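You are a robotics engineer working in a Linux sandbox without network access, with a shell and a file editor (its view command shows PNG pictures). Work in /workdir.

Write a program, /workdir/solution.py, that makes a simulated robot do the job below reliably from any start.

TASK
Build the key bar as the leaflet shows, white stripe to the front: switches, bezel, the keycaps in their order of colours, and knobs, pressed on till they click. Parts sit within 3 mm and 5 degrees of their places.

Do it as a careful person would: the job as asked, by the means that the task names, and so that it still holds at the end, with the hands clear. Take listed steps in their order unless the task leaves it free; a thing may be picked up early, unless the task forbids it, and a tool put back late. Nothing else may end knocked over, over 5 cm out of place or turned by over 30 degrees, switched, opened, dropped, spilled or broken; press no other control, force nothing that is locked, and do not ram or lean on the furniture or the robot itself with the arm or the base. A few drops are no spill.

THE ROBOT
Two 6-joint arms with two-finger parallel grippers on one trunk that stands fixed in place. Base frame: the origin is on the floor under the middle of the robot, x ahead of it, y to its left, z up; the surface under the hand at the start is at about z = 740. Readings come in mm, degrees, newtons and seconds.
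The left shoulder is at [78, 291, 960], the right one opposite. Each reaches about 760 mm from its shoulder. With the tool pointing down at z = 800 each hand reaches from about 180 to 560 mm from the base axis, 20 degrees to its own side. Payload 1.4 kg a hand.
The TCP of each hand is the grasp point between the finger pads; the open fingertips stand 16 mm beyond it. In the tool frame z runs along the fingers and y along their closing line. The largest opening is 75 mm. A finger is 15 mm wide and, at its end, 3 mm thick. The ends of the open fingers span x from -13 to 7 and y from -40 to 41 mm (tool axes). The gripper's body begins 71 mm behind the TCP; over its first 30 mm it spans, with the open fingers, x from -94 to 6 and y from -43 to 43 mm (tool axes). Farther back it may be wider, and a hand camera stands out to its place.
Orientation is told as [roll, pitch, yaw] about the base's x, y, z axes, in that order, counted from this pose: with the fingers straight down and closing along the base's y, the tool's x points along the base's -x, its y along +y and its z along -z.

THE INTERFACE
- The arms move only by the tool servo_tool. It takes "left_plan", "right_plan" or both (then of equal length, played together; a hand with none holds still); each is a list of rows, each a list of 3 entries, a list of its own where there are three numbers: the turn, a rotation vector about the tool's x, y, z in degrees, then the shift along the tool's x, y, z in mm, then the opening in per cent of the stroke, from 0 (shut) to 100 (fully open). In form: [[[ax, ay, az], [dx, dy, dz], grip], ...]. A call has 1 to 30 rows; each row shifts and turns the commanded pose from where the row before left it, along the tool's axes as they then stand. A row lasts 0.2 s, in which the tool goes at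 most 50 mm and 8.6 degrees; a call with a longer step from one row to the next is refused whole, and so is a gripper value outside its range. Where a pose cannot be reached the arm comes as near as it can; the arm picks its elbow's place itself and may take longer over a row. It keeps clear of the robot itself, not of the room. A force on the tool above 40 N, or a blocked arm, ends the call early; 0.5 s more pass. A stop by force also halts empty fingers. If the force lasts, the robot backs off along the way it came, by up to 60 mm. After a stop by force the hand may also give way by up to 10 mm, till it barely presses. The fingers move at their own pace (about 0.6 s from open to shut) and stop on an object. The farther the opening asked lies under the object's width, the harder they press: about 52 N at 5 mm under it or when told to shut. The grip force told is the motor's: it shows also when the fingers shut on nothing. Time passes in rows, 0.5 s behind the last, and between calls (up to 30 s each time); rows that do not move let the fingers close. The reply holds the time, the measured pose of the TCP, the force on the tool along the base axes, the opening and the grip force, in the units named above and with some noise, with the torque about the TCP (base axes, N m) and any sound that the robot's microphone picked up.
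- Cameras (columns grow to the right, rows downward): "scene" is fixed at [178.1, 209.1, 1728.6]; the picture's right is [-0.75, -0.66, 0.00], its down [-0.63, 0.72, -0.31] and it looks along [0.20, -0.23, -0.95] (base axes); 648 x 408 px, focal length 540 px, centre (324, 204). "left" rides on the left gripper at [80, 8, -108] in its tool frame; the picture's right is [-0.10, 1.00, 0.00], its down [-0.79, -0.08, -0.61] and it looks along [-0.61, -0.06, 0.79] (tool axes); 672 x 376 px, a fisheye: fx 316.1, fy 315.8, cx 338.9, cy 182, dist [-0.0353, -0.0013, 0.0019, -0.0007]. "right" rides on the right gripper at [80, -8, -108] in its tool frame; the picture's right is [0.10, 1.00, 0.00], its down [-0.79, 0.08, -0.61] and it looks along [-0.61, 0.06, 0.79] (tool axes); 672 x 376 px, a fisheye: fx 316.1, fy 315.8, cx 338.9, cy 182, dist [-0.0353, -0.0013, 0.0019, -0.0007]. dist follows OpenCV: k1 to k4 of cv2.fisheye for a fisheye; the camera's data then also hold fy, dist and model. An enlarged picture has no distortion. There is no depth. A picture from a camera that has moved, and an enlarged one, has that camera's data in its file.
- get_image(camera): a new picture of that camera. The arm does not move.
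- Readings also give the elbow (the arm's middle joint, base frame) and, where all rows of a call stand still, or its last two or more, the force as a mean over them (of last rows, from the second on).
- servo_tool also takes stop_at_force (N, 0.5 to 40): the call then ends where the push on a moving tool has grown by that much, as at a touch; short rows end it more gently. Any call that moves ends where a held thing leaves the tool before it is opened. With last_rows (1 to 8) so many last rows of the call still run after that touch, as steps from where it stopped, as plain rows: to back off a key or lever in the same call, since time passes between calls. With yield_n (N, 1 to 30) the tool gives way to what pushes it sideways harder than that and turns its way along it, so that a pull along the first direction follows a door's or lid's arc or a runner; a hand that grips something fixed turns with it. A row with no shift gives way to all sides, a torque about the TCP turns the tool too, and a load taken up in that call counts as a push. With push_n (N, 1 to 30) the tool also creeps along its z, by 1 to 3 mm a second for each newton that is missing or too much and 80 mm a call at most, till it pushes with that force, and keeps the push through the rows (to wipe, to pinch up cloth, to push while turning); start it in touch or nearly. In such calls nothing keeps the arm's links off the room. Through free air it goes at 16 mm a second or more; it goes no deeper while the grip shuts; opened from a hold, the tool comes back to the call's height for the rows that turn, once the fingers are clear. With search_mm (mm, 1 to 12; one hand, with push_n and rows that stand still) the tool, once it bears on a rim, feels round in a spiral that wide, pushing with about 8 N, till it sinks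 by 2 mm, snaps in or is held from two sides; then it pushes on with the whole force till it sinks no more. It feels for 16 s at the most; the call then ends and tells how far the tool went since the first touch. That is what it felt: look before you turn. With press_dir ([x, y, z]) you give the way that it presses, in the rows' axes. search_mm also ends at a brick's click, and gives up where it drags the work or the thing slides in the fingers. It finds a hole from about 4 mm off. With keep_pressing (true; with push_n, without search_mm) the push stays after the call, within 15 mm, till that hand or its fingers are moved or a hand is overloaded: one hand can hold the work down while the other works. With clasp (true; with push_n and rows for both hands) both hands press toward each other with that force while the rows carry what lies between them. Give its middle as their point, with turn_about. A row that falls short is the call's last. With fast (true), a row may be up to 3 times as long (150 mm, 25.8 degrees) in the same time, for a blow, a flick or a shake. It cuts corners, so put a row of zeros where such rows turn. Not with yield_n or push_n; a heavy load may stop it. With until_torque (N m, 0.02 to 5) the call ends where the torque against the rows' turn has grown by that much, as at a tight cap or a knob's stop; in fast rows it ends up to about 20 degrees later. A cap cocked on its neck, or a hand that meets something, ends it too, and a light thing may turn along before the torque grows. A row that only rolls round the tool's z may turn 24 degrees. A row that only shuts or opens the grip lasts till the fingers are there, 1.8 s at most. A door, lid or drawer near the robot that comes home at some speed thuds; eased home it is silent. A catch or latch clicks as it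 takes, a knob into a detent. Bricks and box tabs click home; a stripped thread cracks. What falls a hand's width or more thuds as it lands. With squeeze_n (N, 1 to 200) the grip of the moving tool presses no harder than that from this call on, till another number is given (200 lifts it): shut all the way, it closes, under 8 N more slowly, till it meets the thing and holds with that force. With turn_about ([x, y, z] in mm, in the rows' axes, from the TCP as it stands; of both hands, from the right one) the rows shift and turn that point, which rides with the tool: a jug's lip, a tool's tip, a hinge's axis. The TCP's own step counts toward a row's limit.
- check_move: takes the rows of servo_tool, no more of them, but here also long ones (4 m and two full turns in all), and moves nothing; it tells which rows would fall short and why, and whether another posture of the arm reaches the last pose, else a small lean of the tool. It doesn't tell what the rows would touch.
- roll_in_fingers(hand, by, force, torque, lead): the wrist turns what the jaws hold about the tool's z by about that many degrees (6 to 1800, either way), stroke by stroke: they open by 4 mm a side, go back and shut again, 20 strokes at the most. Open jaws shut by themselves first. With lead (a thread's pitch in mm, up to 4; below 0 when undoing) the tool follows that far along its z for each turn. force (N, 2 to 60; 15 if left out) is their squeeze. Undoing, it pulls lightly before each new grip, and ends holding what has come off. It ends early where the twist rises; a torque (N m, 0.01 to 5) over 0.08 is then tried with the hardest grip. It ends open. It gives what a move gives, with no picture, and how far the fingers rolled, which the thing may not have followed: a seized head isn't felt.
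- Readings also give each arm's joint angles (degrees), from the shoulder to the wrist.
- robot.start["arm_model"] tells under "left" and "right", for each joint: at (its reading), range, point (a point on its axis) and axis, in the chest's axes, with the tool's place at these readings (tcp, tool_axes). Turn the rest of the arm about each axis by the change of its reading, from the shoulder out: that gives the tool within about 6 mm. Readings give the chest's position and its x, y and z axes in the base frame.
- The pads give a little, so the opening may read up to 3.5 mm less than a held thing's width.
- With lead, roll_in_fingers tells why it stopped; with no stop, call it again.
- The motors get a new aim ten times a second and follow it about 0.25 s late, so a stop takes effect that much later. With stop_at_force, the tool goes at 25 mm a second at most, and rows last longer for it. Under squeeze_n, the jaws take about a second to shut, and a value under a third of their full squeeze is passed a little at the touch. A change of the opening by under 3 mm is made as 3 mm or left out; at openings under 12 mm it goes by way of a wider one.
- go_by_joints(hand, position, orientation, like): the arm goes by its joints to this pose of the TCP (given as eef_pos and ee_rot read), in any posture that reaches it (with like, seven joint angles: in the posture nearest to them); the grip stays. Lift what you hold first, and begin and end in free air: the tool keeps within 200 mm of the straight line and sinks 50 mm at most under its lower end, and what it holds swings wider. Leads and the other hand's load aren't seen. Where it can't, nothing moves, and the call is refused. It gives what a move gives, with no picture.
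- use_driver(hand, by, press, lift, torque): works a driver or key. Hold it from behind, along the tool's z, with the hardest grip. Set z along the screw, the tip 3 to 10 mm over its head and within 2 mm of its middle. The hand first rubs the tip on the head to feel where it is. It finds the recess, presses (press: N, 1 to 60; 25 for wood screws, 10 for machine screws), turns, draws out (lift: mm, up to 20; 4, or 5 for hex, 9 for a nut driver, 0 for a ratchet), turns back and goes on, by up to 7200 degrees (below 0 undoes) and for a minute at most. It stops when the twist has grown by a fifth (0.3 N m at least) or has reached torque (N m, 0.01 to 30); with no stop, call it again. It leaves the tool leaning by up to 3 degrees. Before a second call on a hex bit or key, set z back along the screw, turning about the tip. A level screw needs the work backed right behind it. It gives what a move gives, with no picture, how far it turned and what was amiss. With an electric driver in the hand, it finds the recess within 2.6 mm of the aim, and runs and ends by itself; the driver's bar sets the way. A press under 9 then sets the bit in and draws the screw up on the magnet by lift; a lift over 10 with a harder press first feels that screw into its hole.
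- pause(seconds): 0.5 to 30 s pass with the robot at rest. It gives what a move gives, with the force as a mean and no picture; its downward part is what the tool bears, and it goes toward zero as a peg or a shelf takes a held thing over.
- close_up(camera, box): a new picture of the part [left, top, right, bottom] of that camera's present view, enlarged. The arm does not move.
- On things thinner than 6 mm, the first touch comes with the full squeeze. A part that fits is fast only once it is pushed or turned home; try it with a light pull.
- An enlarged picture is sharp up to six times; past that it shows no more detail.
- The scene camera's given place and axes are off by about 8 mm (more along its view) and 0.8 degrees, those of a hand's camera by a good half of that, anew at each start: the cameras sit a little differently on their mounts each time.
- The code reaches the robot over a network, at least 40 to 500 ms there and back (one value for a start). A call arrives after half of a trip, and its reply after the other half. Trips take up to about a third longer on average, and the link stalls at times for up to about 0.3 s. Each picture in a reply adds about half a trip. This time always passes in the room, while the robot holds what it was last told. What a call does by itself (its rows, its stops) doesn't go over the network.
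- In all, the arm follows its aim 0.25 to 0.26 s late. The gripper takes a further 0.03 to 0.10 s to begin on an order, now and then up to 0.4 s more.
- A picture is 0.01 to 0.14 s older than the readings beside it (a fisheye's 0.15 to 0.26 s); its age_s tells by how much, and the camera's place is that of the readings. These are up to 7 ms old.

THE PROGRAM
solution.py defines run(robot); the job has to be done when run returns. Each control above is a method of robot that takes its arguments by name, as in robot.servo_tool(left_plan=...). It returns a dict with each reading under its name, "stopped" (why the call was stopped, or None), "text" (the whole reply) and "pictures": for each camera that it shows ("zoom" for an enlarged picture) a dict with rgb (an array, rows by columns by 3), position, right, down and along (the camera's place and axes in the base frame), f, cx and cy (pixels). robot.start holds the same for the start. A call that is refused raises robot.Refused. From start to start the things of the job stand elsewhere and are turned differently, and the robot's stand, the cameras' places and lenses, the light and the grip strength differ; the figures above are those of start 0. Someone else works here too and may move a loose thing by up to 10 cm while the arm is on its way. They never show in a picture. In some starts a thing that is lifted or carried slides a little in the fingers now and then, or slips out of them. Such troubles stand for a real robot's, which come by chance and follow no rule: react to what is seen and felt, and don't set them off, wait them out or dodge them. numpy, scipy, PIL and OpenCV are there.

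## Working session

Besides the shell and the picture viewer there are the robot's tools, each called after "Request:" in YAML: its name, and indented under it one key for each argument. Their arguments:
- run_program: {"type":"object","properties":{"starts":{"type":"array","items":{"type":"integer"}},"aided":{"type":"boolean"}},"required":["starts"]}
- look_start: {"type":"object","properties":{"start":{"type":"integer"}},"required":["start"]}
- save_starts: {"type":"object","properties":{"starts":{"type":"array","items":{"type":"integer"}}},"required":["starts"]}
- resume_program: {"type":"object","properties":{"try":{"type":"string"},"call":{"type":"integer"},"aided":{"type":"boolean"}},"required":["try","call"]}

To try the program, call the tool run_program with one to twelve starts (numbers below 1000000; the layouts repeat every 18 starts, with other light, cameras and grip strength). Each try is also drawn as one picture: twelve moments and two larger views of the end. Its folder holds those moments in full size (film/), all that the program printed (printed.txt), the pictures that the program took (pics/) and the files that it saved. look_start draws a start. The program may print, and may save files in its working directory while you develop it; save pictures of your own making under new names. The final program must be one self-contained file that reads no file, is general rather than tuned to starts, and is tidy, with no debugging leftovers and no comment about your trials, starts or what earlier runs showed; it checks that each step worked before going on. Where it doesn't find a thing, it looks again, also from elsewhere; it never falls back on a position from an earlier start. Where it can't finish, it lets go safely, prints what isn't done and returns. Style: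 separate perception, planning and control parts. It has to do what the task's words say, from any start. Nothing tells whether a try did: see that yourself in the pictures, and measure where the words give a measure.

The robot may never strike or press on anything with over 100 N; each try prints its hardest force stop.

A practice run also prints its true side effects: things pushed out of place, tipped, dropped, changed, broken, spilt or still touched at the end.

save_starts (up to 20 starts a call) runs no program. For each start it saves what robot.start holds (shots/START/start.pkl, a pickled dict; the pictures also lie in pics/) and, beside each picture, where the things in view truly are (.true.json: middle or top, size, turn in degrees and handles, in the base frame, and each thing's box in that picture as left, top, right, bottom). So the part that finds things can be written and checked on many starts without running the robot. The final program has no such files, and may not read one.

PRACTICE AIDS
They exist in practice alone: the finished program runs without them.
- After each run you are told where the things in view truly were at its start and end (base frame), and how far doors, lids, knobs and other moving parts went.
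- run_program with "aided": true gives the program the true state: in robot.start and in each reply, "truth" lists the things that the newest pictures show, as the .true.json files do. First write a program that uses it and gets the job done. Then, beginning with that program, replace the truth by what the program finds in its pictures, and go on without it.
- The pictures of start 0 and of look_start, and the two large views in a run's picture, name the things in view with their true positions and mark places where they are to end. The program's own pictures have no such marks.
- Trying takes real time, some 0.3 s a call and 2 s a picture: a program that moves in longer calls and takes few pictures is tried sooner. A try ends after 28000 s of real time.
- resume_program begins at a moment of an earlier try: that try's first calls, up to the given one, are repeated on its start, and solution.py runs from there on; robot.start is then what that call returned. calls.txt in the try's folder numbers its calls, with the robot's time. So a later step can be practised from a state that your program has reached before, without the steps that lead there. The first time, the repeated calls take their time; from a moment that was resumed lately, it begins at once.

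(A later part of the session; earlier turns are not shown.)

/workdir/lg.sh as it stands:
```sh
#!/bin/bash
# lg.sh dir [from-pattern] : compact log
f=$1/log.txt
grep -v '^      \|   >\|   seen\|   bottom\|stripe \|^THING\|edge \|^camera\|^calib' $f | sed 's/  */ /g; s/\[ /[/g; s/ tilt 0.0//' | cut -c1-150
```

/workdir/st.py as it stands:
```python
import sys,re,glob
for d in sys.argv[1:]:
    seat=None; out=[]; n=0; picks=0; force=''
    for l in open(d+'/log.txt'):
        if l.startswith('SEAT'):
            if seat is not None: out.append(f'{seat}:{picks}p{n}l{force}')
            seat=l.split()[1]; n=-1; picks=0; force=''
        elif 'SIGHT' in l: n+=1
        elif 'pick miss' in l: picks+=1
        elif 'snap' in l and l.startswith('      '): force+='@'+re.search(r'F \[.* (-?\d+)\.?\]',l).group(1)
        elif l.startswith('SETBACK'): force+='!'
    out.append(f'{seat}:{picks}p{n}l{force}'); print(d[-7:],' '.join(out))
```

```bash
cd /workdir && python3 st.py runs/047_start* ; for d in runs/047_start*; do grep -B3 'EMPTY' $d/log.txt | grep -v '^--' | awk -v d=$d '/inspect .*\[/{l=$0} /> .*_inspect/{s=$2} /EMPTY/{print d, s, l, $0}' | sed 's/  */ /g; s/runs.047_//' ; done | sort -k4,4 | cut -c1-130; ./lg.sh runs/047_start48 | grep -n 'SEAT\|SETBACK\|TAKE\|PLAN\|work spot' | cut -c1-150
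```

```text
start31 0:1p3l@11 1:1p2l@11 2:1p3l@12 3:1p1l@13 4:1p3l@12 5:4p1l@12 6:3p2l 7:2p1l@18 8:3p2l@18 9:2p1l@15 10:1p1l@25 11:1p1l@19 12:1p1l@24 13:4p1l@20 14:3p1l@18
start35 0:1p3l@12 1:2p4l@12 2:1p2l@15 3:2p2l@5 4:3p1l@2 5:1p3l@5 6:3p2l 7:2p1l@14 8:1p1l@19 9:1p1l@16 10:1p1l@19 11:2p1l@13 12:1p1l@17 13:3p2l@13 14:1p4l@12
start38 0:3p2l@12 1:1p2l@12 2:1p2l@12 3:1p1l@12 4:1p2l@12 5:1p3l@14 6:3p3l 7:1p3l@12 8:3p2l@24 9:1p1l@13 10:2p1l@19 11:1p1l@19 12:3p1l@14 13:3p2l@14 14:4p2l@19
start41 0:1p3l@12 1:1p2l@12 2:2p2l@12 3:1p3l@12 4:1p2l@8 5:3p-1l! 5:3p3l@9 6:2p3l 7:1p1l@25 8:2p2l@11 9:1p-1l! 9:1p2l@19 10:0p-1l! 10:3p3l@20 11:1p3l@18 12:2p1l@18 13:2p4l@12 14:5p2l@19
start42 0:1p3l@14 1:1p1l@14 2:2p2l@13 3:1p1l@13 4:3p4l@7 5:3p1l@6 6:3p5l 7:1p1l@20 8:1p2l@19 9:2p2l@13 10:1p1l@18 11:1p1l@18 12:3p2l@13 13:6p2l@25 14:4p4l@19
start43 0:1p1l@12 1:2p2l@13 2:1p1l@10 3:1p1l@13 4:1p1l@8 5:2p2l@12 6:3p2l 7:1p1l@16 8:5p1l@10 9:0p-1l! 9:2p2l@17 10:5p1l@19 11:3p1l@17 12:5p2l@13 13:2p1l@24 14:3p3l@16
start46 0:1p2l@14 1:1p1l@6 2:2p6l@8 3:3p-1l! 3:2p3l@14 4:2p2l@8 5:4p-1l! 5:5p-1l! 5:3p-1l! 5:1p-1l! 5:1p3l@12 6:4p2l 7:1p2l@15 8:2p2l@17 9:1p2l@17 10:0p-1l! 10:3p2l@18 11:1p1l@17 12:2p1l@20 13:6p1l@20 14:5p2l@20
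start48 0:3p6l@16 1:1p3l@11 2:1p3l@10 3:0p-1l! 3:2p4l@8 4:5p4l@3 5:0p-1l! 5:4p3l@11 6:3p2l 7:3p2l@23 8:0p-1l! 8:0p-1l! 8:8p-1l! 8:8p-1l! 8:8p-1l!
start49 0:1p2l@13 1:1p1l@11 2:1p2l@11 3:1p4l@12 4:1p2l@12 5:3p6l@12 6:2p3l 7:1p1l@19 8:1p2l@19 9:2p1l@18 10:1p1l@12 11:1p1l@24 12:2p1l@25 13:4p2l@26 14:6p1l@18
start50 0:1p3l@8 1:1p4l@13 2:1p2l@14 3:3p1l@13 4:1p2l@14 5:1p2l@12 6:1p2l 7:2p1l@20 8:2p1l@18 9:1p3l@18 10:1p1l@13 11:2p1l@12 12:2p2l@19 13:1p1l@5 14:0p-1l! 14:2p1l@25
start31 290_inspect inspect knob [ 0.28 0.13 2.78 -0.05 0.15 0.02] 0.08 12 bar 0.85 EMPTY None
start35 263_inspect inspect knob [ 0.17 0.49 1.69 -0.45 0.22 -0.02] 0.14 21 bar 0.8 EMPTY None
start38 258_inspect inspect knob [ 0.21 -0.01 1.15 -0.05 0.27 0.06] 0.14 21 bar 0.78 EMPTY None
start41 434_inspect inspect knob [ 0.26 0.23 2.49 -0.12 0.17 0.08] 0.07 10 bar 0.79 EMPTY None
start42 290_inspect inspect knob [ 0.19 -0.2 2.19 0.02 -0.16 -0.02] 0.12 18 bar 0.9 EMPTY None
start43 296_inspect inspect knob [ 0.19 0.07 2.86 0.09 0.07 -0.01] 0.2 29 bar 0.85 EMPTY None
start46 372_inspect inspect knob [ 0.28 -0.07 2.23 0.07 0.27 -0.08] 0.11 16 bar 0.98 EMPTY None
start49 300_inspect inspect knob [ 0.23 -0.1 2.7 0.11 0.04 -0.07] 0.03 3 bar 0.78 EMPTY None
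start50 284_inspect inspect knob [ 0.36 -0.15 2.29 0.08 0.51 0. ] 0.06 9 bar 0.98 EMPTY None
start31 279_inspect inspect white keycap [ 1.09 1.01 7.68 2.08 0.43 -0.3 ] 0.0 0 bar 0.53 EMPTY None
start35 252_inspect inspect white keycap [-0.52 -0.46 -2.27 0.59 -0.18 -0.09] 0.0 0 bar 0.6 EMPTY None
start38 245_inspect inspect white keycap [ 0.54 1.03 5.75 1.56 0.14 -0.29] 0.0 0 bar 0.66 EMPTY None
start41 422_inspect inspect white keycap [ 0.76 0.93 -2.36 0.08 0.08 -0.16] 0.0 0 bar 0.6 EMPTY None
start42 275_inspect inspect white keycap [ 4.05 0.96 6.87 4. 1.22 -0.74] 0.0 0 bar 0.58 EMPTY None
start43 274_inspect inspect white keycap [-0.15 0.3 1.69 0.76 -0.01 2.94] 0.0 0 bar 0.71 EMPTY None
start46 360_inspect inspect white keycap [-0.19 -0.56 1. 0.73 -0.05 -0.56] 0.0 0 bar 0.83 EMPTY None
start49 288_inspect inspect white keycap [ 1.49 0.78 8.74 2.39 0.5 -0.89] 0.0 0 bar 0.6 EMPTY None
start50 270_inspect inspect white keycap [ 0.35 0.04 1.41 -0.43 0.02 -0.67] 0.4 31 bar 0.65 EMPTY None
1:work spot [380. 0. 760.] yaw -90.0 27.1 stay inf
2:PLAN 3.9 stage [446. -46. 760.] yaw -60.0
3:TAKE case [483.66 -52.78 760. ] yaw 48.4 right x 0 tilt 10 joints [31.23 62.85 59.54 48.74 87.25 -16.99]
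22:PLAN 0.2 last [380. 0. 760.] yaw -90.0
23:TAKE case [445.08 -43.24 760. ] yaw -60.0 right x 0 tilt 0 joints [39.4 57.75 70.85 52.13 90.1 -80.55]
30:SETBACK the fingers shut at 0.0 mm, not on the case
31:work spot [380. 0. 760.] yaw -90.0 27.1 stay inf
32:PLAN 1.2 last [380. 0. 760.] yaw -90.0
33:TAKE case [448.02 -55.13 760.95] yaw -60.2 tilt 1.3 right x 0 tilt 10 joints [34.35 54.83 74.76 50.32 80.19 -85.38]
43:SETBACK the right arm stopped in row 8 (right hand): the held thing left the tool; the commanded pose is now the measured one
45:work spot [382.56 -7.66 760. ] yaw -90.4 18.6 stay 18.6
46:SEAT 0 switch 317.2
47:PLAN 0.0 last [382.87 39.97 760. ] yaw -90.4
48:TAKE switch [459.9 115.45 752.3 ] yaw -75.4 left x 0 tilt 0 joints [29.61 56.9 69.56 54.25 89.45 -45.77]
83:SEAT 1 switch 382.4
84:PLAN 0.1 last [378.83 17.06 761.37] yaw 179.9 tilt 0.2
85:TAKE switch [451.29 149.68 752.3 ] yaw -75.3 left x 0 tilt 0 joints [18.38 53.56 76.18 51.07 89.61 33.08]
104:SEAT 2 switch 421.6
105:PLAN 0.2 last [377.38 -2.87 760.69] yaw -90.2 tilt 0.3
106:TAKE switch [478.48 158.78 752.3 ] yaw -75.2 left x 0 tilt 0 joints [23.88 56.29 70.84 53.63 89.52 -51.28]
125:SEAT 3 switch 455.3
126:PLAN 0.3 last [377.72 -20.25 761.27] yaw -89.9 tilt 0.3
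127:TAKE switch [491.17 167.65 744.6 ] yaw -75.3 left x 0 tilt 0 joints [22.31 59.04 67.39 54.33 89.54 -53.03]
130:SETBACK the switch is not where it was
131:work spot [384.78 -11.21 760. ] yaw -90.6 21.3 stay 21.3
132:SEAT 3 switch 545.1
133:PLAN 1.1 last [384.69 -20.73 760. ] yaw -90.6
134:TAKE switch [493.3 91.84 752.3 ] yaw -74.6 left x 0 tilt 0 joints [30.01 69.41 44.96 66.33 89.45 -44.55]
159:SEAT 4 switch 599.0
160:PLAN 6.2 stage [468. -24. 744.6] yaw -60.0
161:TAKE switch [483.9 126.08 752.3 ] yaw 15.3 left x 0 tilt 30 joints [27.02 41.69 99.78 16.23 109.21 38.5 ]
176:PLAN 0.0 last [375.96 -40.91 761.17] yaw 89.9 tilt 0.3
177:TAKE switch [469.73 -31.32 744.6 ] yaw -58.5 right x 0 tilt 0 joints [28.55 63.31 59.49 57.88 90.24 87.03]
205:SEAT 5 switch 691.9
206:PLAN 1.1 last [373.58 -52.54 747.1 ] yaw -90.4 tilt 2.3
207:TAKE switch [499.02 125.12 752.3 ] yaw -74.3 left x 0 tilt 0 joints [26.38 65.55 52.68 62.5 89.49 -47.89]
210:SETBACK the switch is not where it was
211:work spot [379.7 -11.72 760. ] yaw -90.1 18.8 stay 18.8
212:SEAT 5 switch 794.2
213:PLAN 11.6 stage [468. -24. 744.6] yaw -150.0
214:TAKE switch [459.44 80.61 744.6 ] yaw -164.4 left x 0 tilt 20 joints [27.79 47.67 88.17 30.81 75.1 -44.69]
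227:PLAN 0.0 last [379.65 -59.34 760. ] yaw -0.1
228:TAKE switch [468.81 -31.54 744.6 ] yaw -149.7 right x 0 tilt 0 joints [28.57 62.77 60.55 57.36 90.24 88.28]
250:SEAT 6 bezel 887.7
251:PLAN 6.8 stage [512. -68. 740.] yaw -60.0
252:TAKE bezel [663.15 30.73 752.6 ] yaw -95.9 right x 80.3 tilt 48 joints [28.54 71.86 50.86 15.4 115.03 24.48]
265:PLAN 0.2 last [374.01 -5.16 750.08] yaw -90.4 tilt 1.8
266:TAKE bezel [505.39 -75.15 740. ] yaw -59.6 right x 0 tilt 0 joints [32.46 66.26 55.05 59.39 90.18 -87.94]
281:SEAT 7 red keycap 949.6
282:PLAN 0.4 last [373.9 42.33 756.29] yaw 89.6 tilt 1.7
283:TAKE red keycap [444.33 -178.07 740. ] yaw -53.4 right x 0 tilt 0 joints [12.57 47.7 91.06 41.82 90.41 65.97]
304:SEAT 8 orange keycap 999.7
305:PLAN 4.9 last [373.97 26.17 753.68] yaw 89.6 tilt 1.5
306:TAKE orange keycap [609.29 -218.44 740. ] yaw 29.1 right x 0 tilt 20 joints [8.35 70.9 44.66 46.22 83.46 -19.77]
308:SETBACK the right arm stopped in row 10 (right hand): the arm was blocked (hand on something outside); the commanded pose is now the measured one
309:work spot [377.92 -11.53 760. ] yaw -90.7 15.2 stay 15.2
310:SEAT 8 orange keycap 1178.0
311:SETBACK no way was found to move the orange keycap
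312:work spot [377.43 -13.36 760. ] yaw -90.5 12.3 stay 12.3
313:SEAT 8 orange keycap 1268.9
314:PLAN 4.9 stage [556. -200. 740.] yaw -165.0
315:TAKE orange keycap [616.06 -220.96 740. ] yaw -150.2 right x 0 tilt 30 joints [6.67 61.44 65.93 25.26 79.06 -20.56]
333:SETBACK the fingers did not come round the orange keycap
334:work spot [378.76 -12.06 760. ] yaw -90.2 12.3 stay 12.3
335:SEAT 8 orange keycap 1376.7
336:PLAN 5.2 stage [534. -222. 740.] yaw -90.0
337:TAKE orange keycap [608.72 -211.85 740. ] yaw -150.8 right x 0 tilt 40 joints [6.55 54.05 85.4 3.42 76.02 -18.04]
355:SETBACK the fingers did not come round the orange keycap
356:work spot [383.23 -4.74 760. ] yaw -90.6 12.2 stay 12.2
357:SEAT 8 orange keycap 1496.4
358:PLAN 5.7 stage [512. -112. 740.] yaw -150.0
359:TAKE orange keycap [606.88 -210.93 740. ] yaw -150.9 right x 0 tilt 48 joints [5.63 51.63 96.03 -12.54 73.1 -16.58]
377:SETBACK the fingers did not come round the orange keycap
```

```bash
cd /workdir && grep -h '^calib\|^camera' runs/047_start*/log.txt | sed 's/  */ /g' | cut -c1-170; ./lg.sh runs/047_start48 | sed -n '1,45p;304,334p' | cut -c1-130
```

```text
camera left [-2.19 1.8 4.25 0.33 0.15 -0.16] 0.78
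camera right [ 3.54 -0.11 -4.42 -0.09 -0.42 -0.07] 0.65
calibration left [ 0.49 1.93 -1.57 2.64 0.51 -0.54 -0.75 3.47 1.43 -0.26 -1.02] 48 [0.79 0.98 1.01 0.32 0.49 0.24]
calibration right [ 0.29 2.91 -1.55 2.72 -0.47 -2.26 0.79 -3.48 3.5 0.32 -1.4 ] 48 [0.79 0.98 1.01 0.32 0.49 0.24]
camera left [-6.36 -2.1 3.52 -0.13 -0.11 0.14] 0.77
camera right [ 0.13 3.64 -3.53 0.04 -0.08 -0.37] 0.78
calibration left [ 0.1 2.3 -0.6 0.14 -0.89 -2.44 -1.2 4.46 4.03 -0.37 -1.53] 45 [1.08 0.91 0.85 0.5 0.37 0.24]
calibration right [ 0.14 2.39 -2.62 2.64 -1.1 0.1 1.21 -4.46 0.5 0.19 -0.82] 45 [1.08 0.91 0.85 0.5 0.37 0.24]
camera left [-2.81 -0.26 -2.48 -0.53 -0.63 0.2 ] 0.5
camera left [-0.73 -1.12 -7.86 0.5 -0.53 -0.11] 0.79
camera right [-7.08 -0.91 1.46 0.11 0.13 -0.06] 0.75
calibration left [ 0.93 2.33 -1.67 0.24 2.46 -0.89 -3.73 4.22 2.33 -0.27 -1.12] 47 [0.75 1.21 0.81 0.37 0.43 0.36]
calibration right [ 0.1 2.2 -0.66 1.31 -1.5 0.21 3.74 -4.23 2.04 0.46 -1.34] 47 [0.75 1.21 0.81 0.37 0.43 0.36]
camera left [-7.67 -1.24 1.63 -0.24 -0.36 0.27] 0.75
camera right [-8.61 -6.36 2.04 -0.12 -0.08 0.32] 0.79
calibration left [ 1.19 2.03 -2.03 -1.34 -0.01 -3.4 -1.39 3.23 2.4 -0.22 -0.85] 49 [0.64 0.97 0.76 0.29 0.27 0.36]
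calibration right [ 0.85 2.48 -1.26 0.45 3.17 2.3 1.37 -3.21 3.28 0.63 -1.23] 49 [0.64 0.97 0.76 0.29 0.27 0.36]
camera left [-4.47 -1.03 0.35 0.05 -0.67 -0.12] 0.77
camera right [-4.7 -1.16 5.73 0.04 -0.15 -0.15] 0.78
calibration left [ 0.79 1.97 -1.43 -1.2 1.86 -1.19 -0.85 3.32 3.71 -0.48 -0.92] 46 [0.45 0.77 0.67 0.18 0.49 0.18]
calibration right [ 0.67 2.07 -1.52 -0.97 0.18 1.54 0.82 -3.32 3.7 0.18 -0.92] 46 [0.45 0.77 0.67 0.18 0.49 0.18]
camera left [ 0.61 0.37 -2.36 0.14 0.27 -0.12] 0.78
camera right [-4.19 2.54 -3.9 -0.49 -0.21 0.03] 0.66
calibration left [ 0.13 1.83 -1.08 1.85 0.09 -1.56 3.97 5.38 0.73 -0.13 -1.07] 43 [0.83 0.88 0.81 0.24 0.32 0.23]
calibration right [ 0.96 2.48 -2.1 -0.69 -0.91 -2.94 -3.95 -5.39 2.48 0.12 -1.21] 43 [0.83 0.88 0.81 0.24 0.32 0.23]
camera left [-9.59 5.71 5.62 -0.07 -0.14 -0.05] 0.8
camera right [-0.7 5.5 -6.91 0.22 0.31 -0.39] 0.66
calibration left [-0.11 2.05 -1.05 1.12 0.52 -1.1 4.39 4.46 1.89 -0.41 -1.21] 49 [0.58 0.86 0.86 0.21 0.29 0.24]
calibration right [ 0.85 1.58 -1.27 -2.52 -0.44 3.44 -4.39 -4.46 1.02 -0.17 -1.24] 49 [0.58 0.86 0.86 0.21 0.29 0.24]
camera left [-3.9 -7.13 4.64 0.1 0.02 0.41] 0.71
camera right [ 7.16 -2.46 -4.4 0.02 1.06 0.25] 0.43
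camera right [ 6.3 -2.9 -2.64 0.08 1.08 0.17] 0.42
camera right [ 7.01 4.4 -4.2 0.15 0.71 0. ] 0.34
camera right [ 7.72 3.74 -5.73 0.1 0.59 -0.18] 0.35
camera right [ 9.14 -1.41 -8.91 -0.3 1.08 0.6 ] 0.4
camera right [ 11.11 -0.66 -10.05 0.85 -0.03 -0.37] 0.48
camera right [ 6.82 4.59 -3.61 0.02 0.69 0.06] 0.34
calibration left [ 0.83 1.96 -2.4 4.29 -1.37 0.65 0.34 5.55 -1.66 0.13 -0.9 ] 49 [0.57 2.61 1.52 0.4 0.73 0.41]
calibration right [ 0.99 2.39 1.63 0.17 1.81 0.67 -0.27 -5.54 1.31 0.53 -0.49] 49 [0.57 2.61 1.52 0.4 0.73 0.41]
camera right [ 12.42 0.37 -14.14 0.26 0.35 -0.26] 0.84
camera left [ 2.45 5.86 -5.14 0.3 -0.25 -0.41] 0.78
camera right [ 0.32 -2.96 -4.27 0.12 0.11 0.15] 0.61
calibration left [ 0.71 1.82 -1.39 2.36 0.49 -0.4 -0.96 4.32 0.89 -0.2 -0.81] 49 [0.81 0.84 1.12 0.29 0.46 0.35]
calibration right [ 0.46 3.15 -1.64 2.77 -0.56 -2.31 1. -4.32 3.62 0.45 -1.49] 49 [0.81 0.84 1.12 0.29 0.46 0.35]
camera left [-1.83 0.08 2.05 0.16 -0.33 -0.23] 0.77
camera right [-3.25 -3.72 -2.87 -0.15 -0.32 -0.31] 0.65
calibration left [ 0.06 1.8 -0.15 -3.49 -0.81 -0.87 1.22 4.72 3.97 -0.45 -1.46] 50 [0.78 0.83 0.91 0.31 0.38 0.31]
calibration right [ 0.23 2.78 -2. -2.15 -0.37 3.36 -1.27 -4.71 3.16 0.29 -1.54] 50 [0.78 0.83 0.91 0.31 0.38 0.31]
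work spot [380. 0. 760.] yaw -90.0 27.1 stay inf
PLAN 3.9 stage [446. -46. 760.] yaw -60.0
TAKE case [483.66 -52.78 760. ] yaw 48.4 right x 0 tilt 10 joints [31.23 62.85 59.54 48.74 87.25 -16.99]
 rivals [0.55 0.7 0.84 0.7 ]
 located case [-10.33 5.53 -2.97 0.16 -1.05 0.25] 0.95 694
 located case [-0.47 -2.3 2.08 0.39 -0.19 -0.19] 0.99 716
 pick miss [1.65 1.83 1.08 0.31 -0.24 -0.03]
 located case [-1.78 -0.63 -1.8 -0.16 0.17 0.02] 0.98 758
 pick miss [0.67 1.29 4.7 0.23 -0.18 -0.04]
 located case [1.06 0.17 1.31 0.15 -0.13 0. ] 0.98 710
 pick miss [0.27 1.03 -1.93 0.39 -0.31 -0.05]
 located case [-0.38 -1.56 -1.35 -0.05 0.16 -0.17] 0.97 720
 pick miss [-0.88 0.32 1.44 0.22 -0.04 -0.06]
 hoist short 17.4
 held [0.64 0.3 0.53 0.15 -0.11 0.04] 0.93 636 
 held [0.62 0.32 0.49 0.21 -0.03 0.04] 0.87 598 
 held [0.62 0.33 0.52 0.25 -0.02 0.05] 0.89 614 
 set down [-0.15 2.52 2.04 0.84 0.1 -0.27] -4.4
 touch down [-2.26 1.63 -0.15 0.78 0.42 -0.11] -5.2
 rivals [0.56 0.72 0.83 0.68]
 located case [1.5 0.92 -0.33 0.43 0.02 0.06] 0.92 707
PLAN 0.2 last [380. 0. 760.] yaw -90.0
TAKE case [445.08 -43.24 760. ] yaw -60.0 right x 0 tilt 0 joints [39.4 57.75 70.85 52.13 90.1 -80.55]
 rivals [0.77 0.94 1.12 0.85]
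 located case [3.34 -8.11 0.01 -0.02 -0.32 0.15] 0.74 543
 located case [-0.27 -3.58 1.13 0.4 -0.42 -0.28] 0.82 519
 pick miss [-0.9 5.33 -0.79 0.1 -0.25 0.68]
 located case [-0.12 -0.19 -0.19 0.27 -0.43 -0.02] 0.84 542
 pick miss [-0.78 0.76 1.5 0. -0.08 0.21]
SETBACK the fingers shut at 0.0 mm, not on the case
work spot [380. 0. 760.] yaw -90.0 27.1 stay inf
PLAN 1.2 last [380. 0. 760.] yaw -90.0
TAKE case [448.02 -55.13 760.95] yaw -60.2 tilt 1.3 right x 0 tilt 10 joints [34.35 54.83 74.76 50.32 80.19 -85.38]
 rivals [0.68 0.88 1.07 0.76]
 located case [2.54 -1.34 -3.06 0.19 -0.21 -0.05] 0.78 585
 located case [-1.33 -0.36 0.55 0.12 -0.41 -0.11] 0.81 604
 pick miss [2.32 0.9 -1.05 0.04 -0.35 0.08]
 located case [-0.79 0.34 -0.07 0.15 -0.25 0.12] 0.8 600
 pick miss [0.44 -0.31 0.13 -0.02 -0.27 -0.02]
 hoist short 9.6
 held [-1.46 -0.35 0.21 -0.04 -0. -0.17] 0.76 529 SLID
 held [-0.04 0.04 -0.06 0.15 -0.05 -0.05] 0.75 521 
SETBACK the right arm stopped in row 8 (right hand): the held thing left the tool; the commanded pose is now the measured one
 rivals [0.55 0.68 0.71 0.59]
work spot [382.56 -7.66 760. ] yaw -90.4 18.6 stay 18.6
SEAT 8 orange keycap 999.7
PLAN 4.9 last [373.97 26.17 753.68] yaw 89.6 tilt 1.5
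TAKE orange keycap [609.29 -218.44 740. ] yaw 29.1 right x 0 tilt 20 joints [8.35 70.9 44.66 46.22 83.46 -19.77]
 located orange keycap [14.67 8.52 -16.13 0.27 0.01 -0.08] 1.0 96
SETBACK the right arm stopped in row 10 (right hand): the arm was blocked (hand on something outside); the commanded pose is now t
work spot [377.92 -11.53 760. ] yaw -90.7 15.2 stay 15.2
SEAT 8 orange keycap 1178.0
SETBACK no way was found to move the orange keycap
work spot [377.43 -13.36 760. ] yaw -90.5 12.3 stay 12.3
SEAT 8 orange keycap 1268.9
PLAN 4.9 stage [556. -200. 740.] yaw -165.0
TAKE orange keycap [616.06 -220.96 740. ] yaw -150.2 right x 0 tilt 30 joints [6.67 61.44 65.93 25.26 79.06 -20.56]
 located orange keycap [2.4 14.79 -16.92 0.53 0.14 -0.43] 1.0 92
 located orange keycap [-2.9 -2.41 1.08 -0.18 0.22 -0.41] 1.0 79
 pick miss [12.45 1.91 15.68 0.86 -2.44 0.45]
 located orange keycap [-1. 0.61 -0.07 0.07 0.13 0.24] 1.0 78
 pick miss [8.03 1.47 15.27 0.82 -2.81 0.33]
 located orange keycap [0.1 -2.31 0.25 0.07 0.01 -0.16] 1.0 77
 pick miss [4.31 1.17 11.82 0.8 -2.47 0.31]
 located orange keycap [-0.4 1.56 0.37 -0.06 -0.08 0.12] 1.0 76
 pick miss [3.61 1.14 10.87 0.86 -3.03 0.3 ]
 located orange keycap [-0.56 0.15 0.35 -0.02 0.03 0.11] 1.0 75
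 pick miss [0.62 1.1 6.54 0.73 -2.52 0.22]
 located orange keycap [0.17 -0.33 -0.93 -0.09 0.07 -0.16] 1.0 76
 pick miss [1.37 1.07 9.5 0.9 -2.65 0.33]
 located orange keycap [0.44 -1.52 0.67 0.11 -0.01 0.02] 1.0 74
 pick miss [1.18 0.76 7.33 0.85 -2.56 0.21]
 located orange keycap [-0.44 -0.08 0.03 0.1 0.05 0.12] 1.0 74
 pick miss [-0.57 0.51 6.23 0.84 -2.22 0.1 ]
SETBACK the fingers did not come round the orange keycap
work spot [378.76 -12.06 760. ] yaw -90.2 12.3 stay 12.3
```

View /workdir/runs/047_start48/film.png

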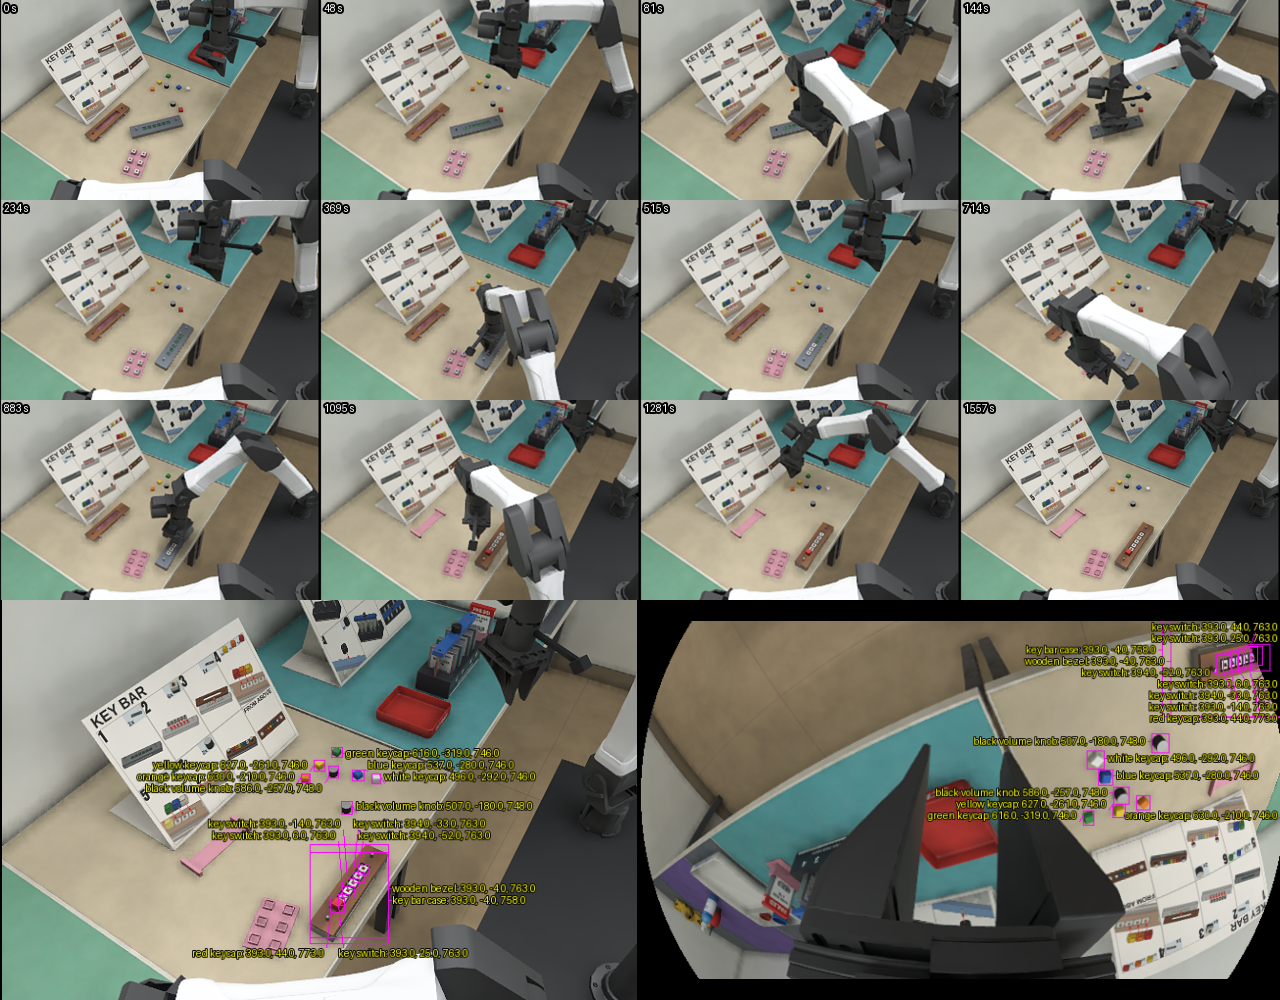

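```bash
cd /workdir && sed -n 60,236p src/c_vision.py; ls runs/047_start48/pics | head -24; cat runs/047_start48/pics/001_*.json
```

```text
def hidden_by(planes, eye, points, margin):
    """Which points a convex solid, grown by the margin, hides from the eye."""
    start = planes[:, :3] @ eye + planes[:, 3] - margin
    rate = (points - eye) @ planes[:, :3].T
    cross = -start / np.where(np.abs(rate) < 1e-9, 1e-9, rate)
    enter = np.where(rate < 0, cross, -np.inf).max(1)
    leave = np.where(rate >= 0, cross, np.inf).min(1)
    return (enter < leave) & (enter < 1) & (leave > 0)


def unhidden(eye, points, blockers):
    """Which points (base frame) none of the blockers, pairs of shape and pose, hides from the eye."""
    free = np.ones(len(points), bool)
    for shape, pose in blockers:
        back = inverse(pose)
        for _, planes in shape.solids:
            free &= ~hidden_by(planes, carry(back, eye), carry(back, points), 0.4)
    return free


@dataclass
class EdgePoints:
    points: np.ndarray
    tangents: np.ndarray
    cues: np.ndarray

    def __len__(self):
        return len(self.points)

    def in_picture(self, picture, pose):
        """Pixel positions and outward normals."""
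        pixels = picture.project(carry(pose, self.points))
        along = picture.project(carry(pose, self.points + 0.01 * self.tangents)) - pixels
        along /= np.linalg.norm(along, axis=1, keepdims=True) + 1e-12
        return pixels, np.c_[-along[:, 1], along[:, 0]]


def visible_edges(picture, shape, pose, blockers=(), most=700):
    """Evenly spaced points on those edges of the shape that the picture should show."""
    eye = carry(inverse(pose), picture.eye)
    starts, ends, cues = shape.edges_seen_from(eye)
    first, last = picture.project(carry(pose, starts)), picture.project(carry(pose, ends))
    marks = np.r_[0, np.cumsum(np.minimum(np.linalg.norm(last - first, axis=1), 900))]
    spacing = max(1.5, marks[-1] / most)
    spots = np.arange(spacing / 2, marks[-1], spacing)
    index = np.searchsorted(marks, spots) - 1
    spans = (ends - starts)[index]
    points = starts[index] + spans * ((spots - marks[index]) / np.diff(marks)[index])[:, None]
    placed = carry(pose, points)
    keep = picture.contains(picture.project(placed)) & unhidden(picture.eye, placed, blockers)
    for _, planes in shape.solids:
        keep &= ~hidden_by(planes, eye, points, -0.25)
    tangents = spans / np.linalg.norm(spans, axis=1, keepdims=True)
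    return EdgePoints(points[keep], tangents[keep], cues[index][keep])


def response(change, cues):
    """How strongly a change of colour agrees with the cue; a cue of zero takes any change."""
    return np.where(cues.any(-1), (change * cues).sum(-1), 0.7 * np.linalg.norm(change, axis=-1))


def find_edges(picture, pixels, normals, cues, reach):
    """The offset along each normal to the best edge within reach (pixels), and its strength."""
    step = max(0.5, reach / 10)
    image = picture.colours(step)
    offsets = np.arange(-np.ceil(reach / step) - 3, np.ceil(reach / step) + 4) * step
    line = pixels[:, None] + offsets[None, :, None] * normals[:, None]
    aside = np.c_[normals[:, 1], -normals[:, 0]][:, None] * 2 * step
    profile = (sample(image, line - aside) + sample(image, line) + sample(image, line + aside)) / 3
    strength = response(profile[:, 4:] - profile[:, :-4], cues[:, None])
    before, here, after = strength[:, :-2], strength[:, 1:-1], strength[:, 2:]
    offsets = offsets[3:-3]
    merit = np.sqrt(np.maximum(here, 0)) * np.exp(-0.5 * (offsets / reach) ** 2)
    merit *= (here >= before) & (here >= after)
    best = (np.arange(len(pixels)), merit.argmax(1))
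    curve = np.minimum(before[best] - 2 * here[best] + after[best], -1e-6)
    fine = np.clip(0.5 * (before[best] - after[best]) / curve, -0.5, 0.5)
    return offsets[best[1]] + fine * step, np.where(merit[best] > 0, here[best], 0)


@dataclass
class Fit:
    """A fitted pose, the share of the expected edges that were found, their length in mm,
    and the information matrix of a step in the base axes."""
    pose: np.ndarray
    support: float = 0.0
    length: float = 0.0
    information: np.ndarray = None

    @property
    def merit(self):
        """The length found, less a share of the length missed."""
        return self.length * (1.3 - 0.3 / max(self.support, 0.01))


def better(fit, rival, margin):
    """The rival if its merit is higher by that factor, else the fit."""
    return rival if rival.merit > max(fit.merit * margin, fit.merit) else fit


def prior_of(shifts, turns, axes=np.eye(3)):
    """The information matrix of a guess that may be this far off along and about the axes."""
    both = np.kron(np.eye(2), axes[:3, :3])
    return both @ np.diag(1 / np.r_[shifts, turns] ** 2) @ both.T


WEAKEST_EDGE = 1.5


def fit_shape(picture, shape, guess, prior, blockers=(), reach=2.0, start=None):
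    """Moves the shape till its edges lie on the picture's, which are first sought within reach (mm)."""
    pose = guess if start is None else start
    scale = picture.scale_at(pose[:3, 3])
    ranges = [max(reach * scale, 3.0)]
    while ranges[-1] > 3.0:
        ranges.append(max(ranges[-1] * 0.6, 3.0))
    for pixels_off in ranges + [3.0]:
        edges = visible_edges(picture, shape, pose, blockers)
        if len(edges) < 12:
            return Fit(pose)
        pixels, normals = edges.in_picture(picture, pose)
        offsets, strength = find_edges(picture, pixels, normals, edges.cues, pixels_off)
        found = pixels + offsets[:, None] * normals
        trust = np.clip(strength / WEAKEST_EDGE - 1, 0, 1) * 12 / len(edges) / (pixels_off / 10) ** 2
        for width in (0.6, 0.4, 0.25, 0.2):
            points = carry(pose, edges.points)
            errors = ((picture.project(points + 0.01 * np.eye(4, 3)[:, None]) - found) * normals).sum(2)
            error, gradient = errors[3], (errors[:3] - errors[3]).T / 0.01
            slopes = np.c_[gradient, np.radians(np.cross(points - pose[:3, 3], gradient))].T
            weighted = slopes * (trust / (1 + (error / (width * pixels_off)) ** 2))
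            information = weighted @ slopes.T + prior
            pose = moved(pose, -np.linalg.solve(information, weighted @ error + prior @ outer_step(guess, pose)))
    agrees = (np.abs(error) < max(1.0, 0.2 * scale)) & (strength > WEAKEST_EDGE)
    gaps = np.linalg.norm(np.diff(edges.points, axis=0), axis=1)
    return Fit(pose, float(agrees.mean()), float(agrees.sum() * np.median(gaps)), information)


def promising_starts(picture, shape, guesses, blockers, radius, count):
    """The best few pairs of a guess and a level shift of it, and the step between the shifts tried."""
    scale = picture.scale_at(guesses[0][:3, 3])
    step = max(radius / 7, 1.5 / scale)
    line = np.arange(-np.round(radius / step), np.round(radius / step) + 1) * step
    shifts = lattice(line, line, [0])
    image = picture.colours(0.5 * step * scale)
    ranked = []
    for guess in guesses:
        edges = visible_edges(picture, shape, guess, blockers, most=220)
        if len(edges) < 8:
            continue
        across = edges.in_picture(picture, guess)[1] * max(0.7 * step * scale, 1.0)
        pixels = picture.project(carry(guess, edges.points)[None] + shifts[:, None])
        change = sample(image, pixels + across) - sample(image, pixels - across)
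        strength = np.maximum(response(change, edges.cues[None]), 0.25 * np.linalg.norm(change, axis=-1))
        scores = (np.tanh(strength / 8) * picture.contains(pixels)).mean(1)
        ranked += [(scores[i], guess, shift(*shifts[i]) @ guess) for i in np.argsort(-scores)[:25]]
    chosen = []
    for _, guess, start in sorted(ranked, key=lambda entry: -entry[0]):
        steps = [outer_step(start, other) for _, other in chosen]
        if all(norm(apart[:3]) > 2.5 * step or norm(apart[3:]) > 16 for apart in steps):
            chosen.append((guess, start))
        if len(chosen) == count:
            break
    return chosen, step


def search_shape(picture, shape, guesses, prior, blockers=(), radius=8.0, count=3):
    """Fits the shape from the most promising poses round the guesses and keeps the best fit."""
    starts, step = promising_starts(picture, shape, guesses, blockers, radius, count)
    fits = [fit_shape(picture, shape, guess, prior, blockers, max(1.0, 1.5 * step), start) for guess, start in starts]
    return max(fits, key=lambda fit: fit.merit, default=Fit(guesses[0]))


def swivelled(pose, angles):
    """The pose turned about the vertical by each of the angles."""
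    return [moved(pose, np.array([0, 0, 0, 0, 0, angle])) for angle in angles]
000_left.json
000_left.png
000_right.json
000_right.png
000_scene.json
000_scene.png
001_zoom.json
001_zoom.png
002_zoom.json
002_zoom.png
006_zoom.json
006_zoom.png
008_zoom.json
008_zoom.png
011_zoom.json
011_zoom.png
013_zoom.json
013_zoom.png
016_zoom.json
016_zoom.png
018_zoom.json
018_zoom.png
021_right.json
021_right.png
{"position": [202.6, 439.1, 1068.4], "right": [0.0975, 0.9952, 0.0107], "down": [0.796, -0.0845, 0.5994], "along": [0.5973, -0.05, -0.8005], "f": 593.1, "cx": 328.7, "cy": 353.8, "age_s": 0.177}
```

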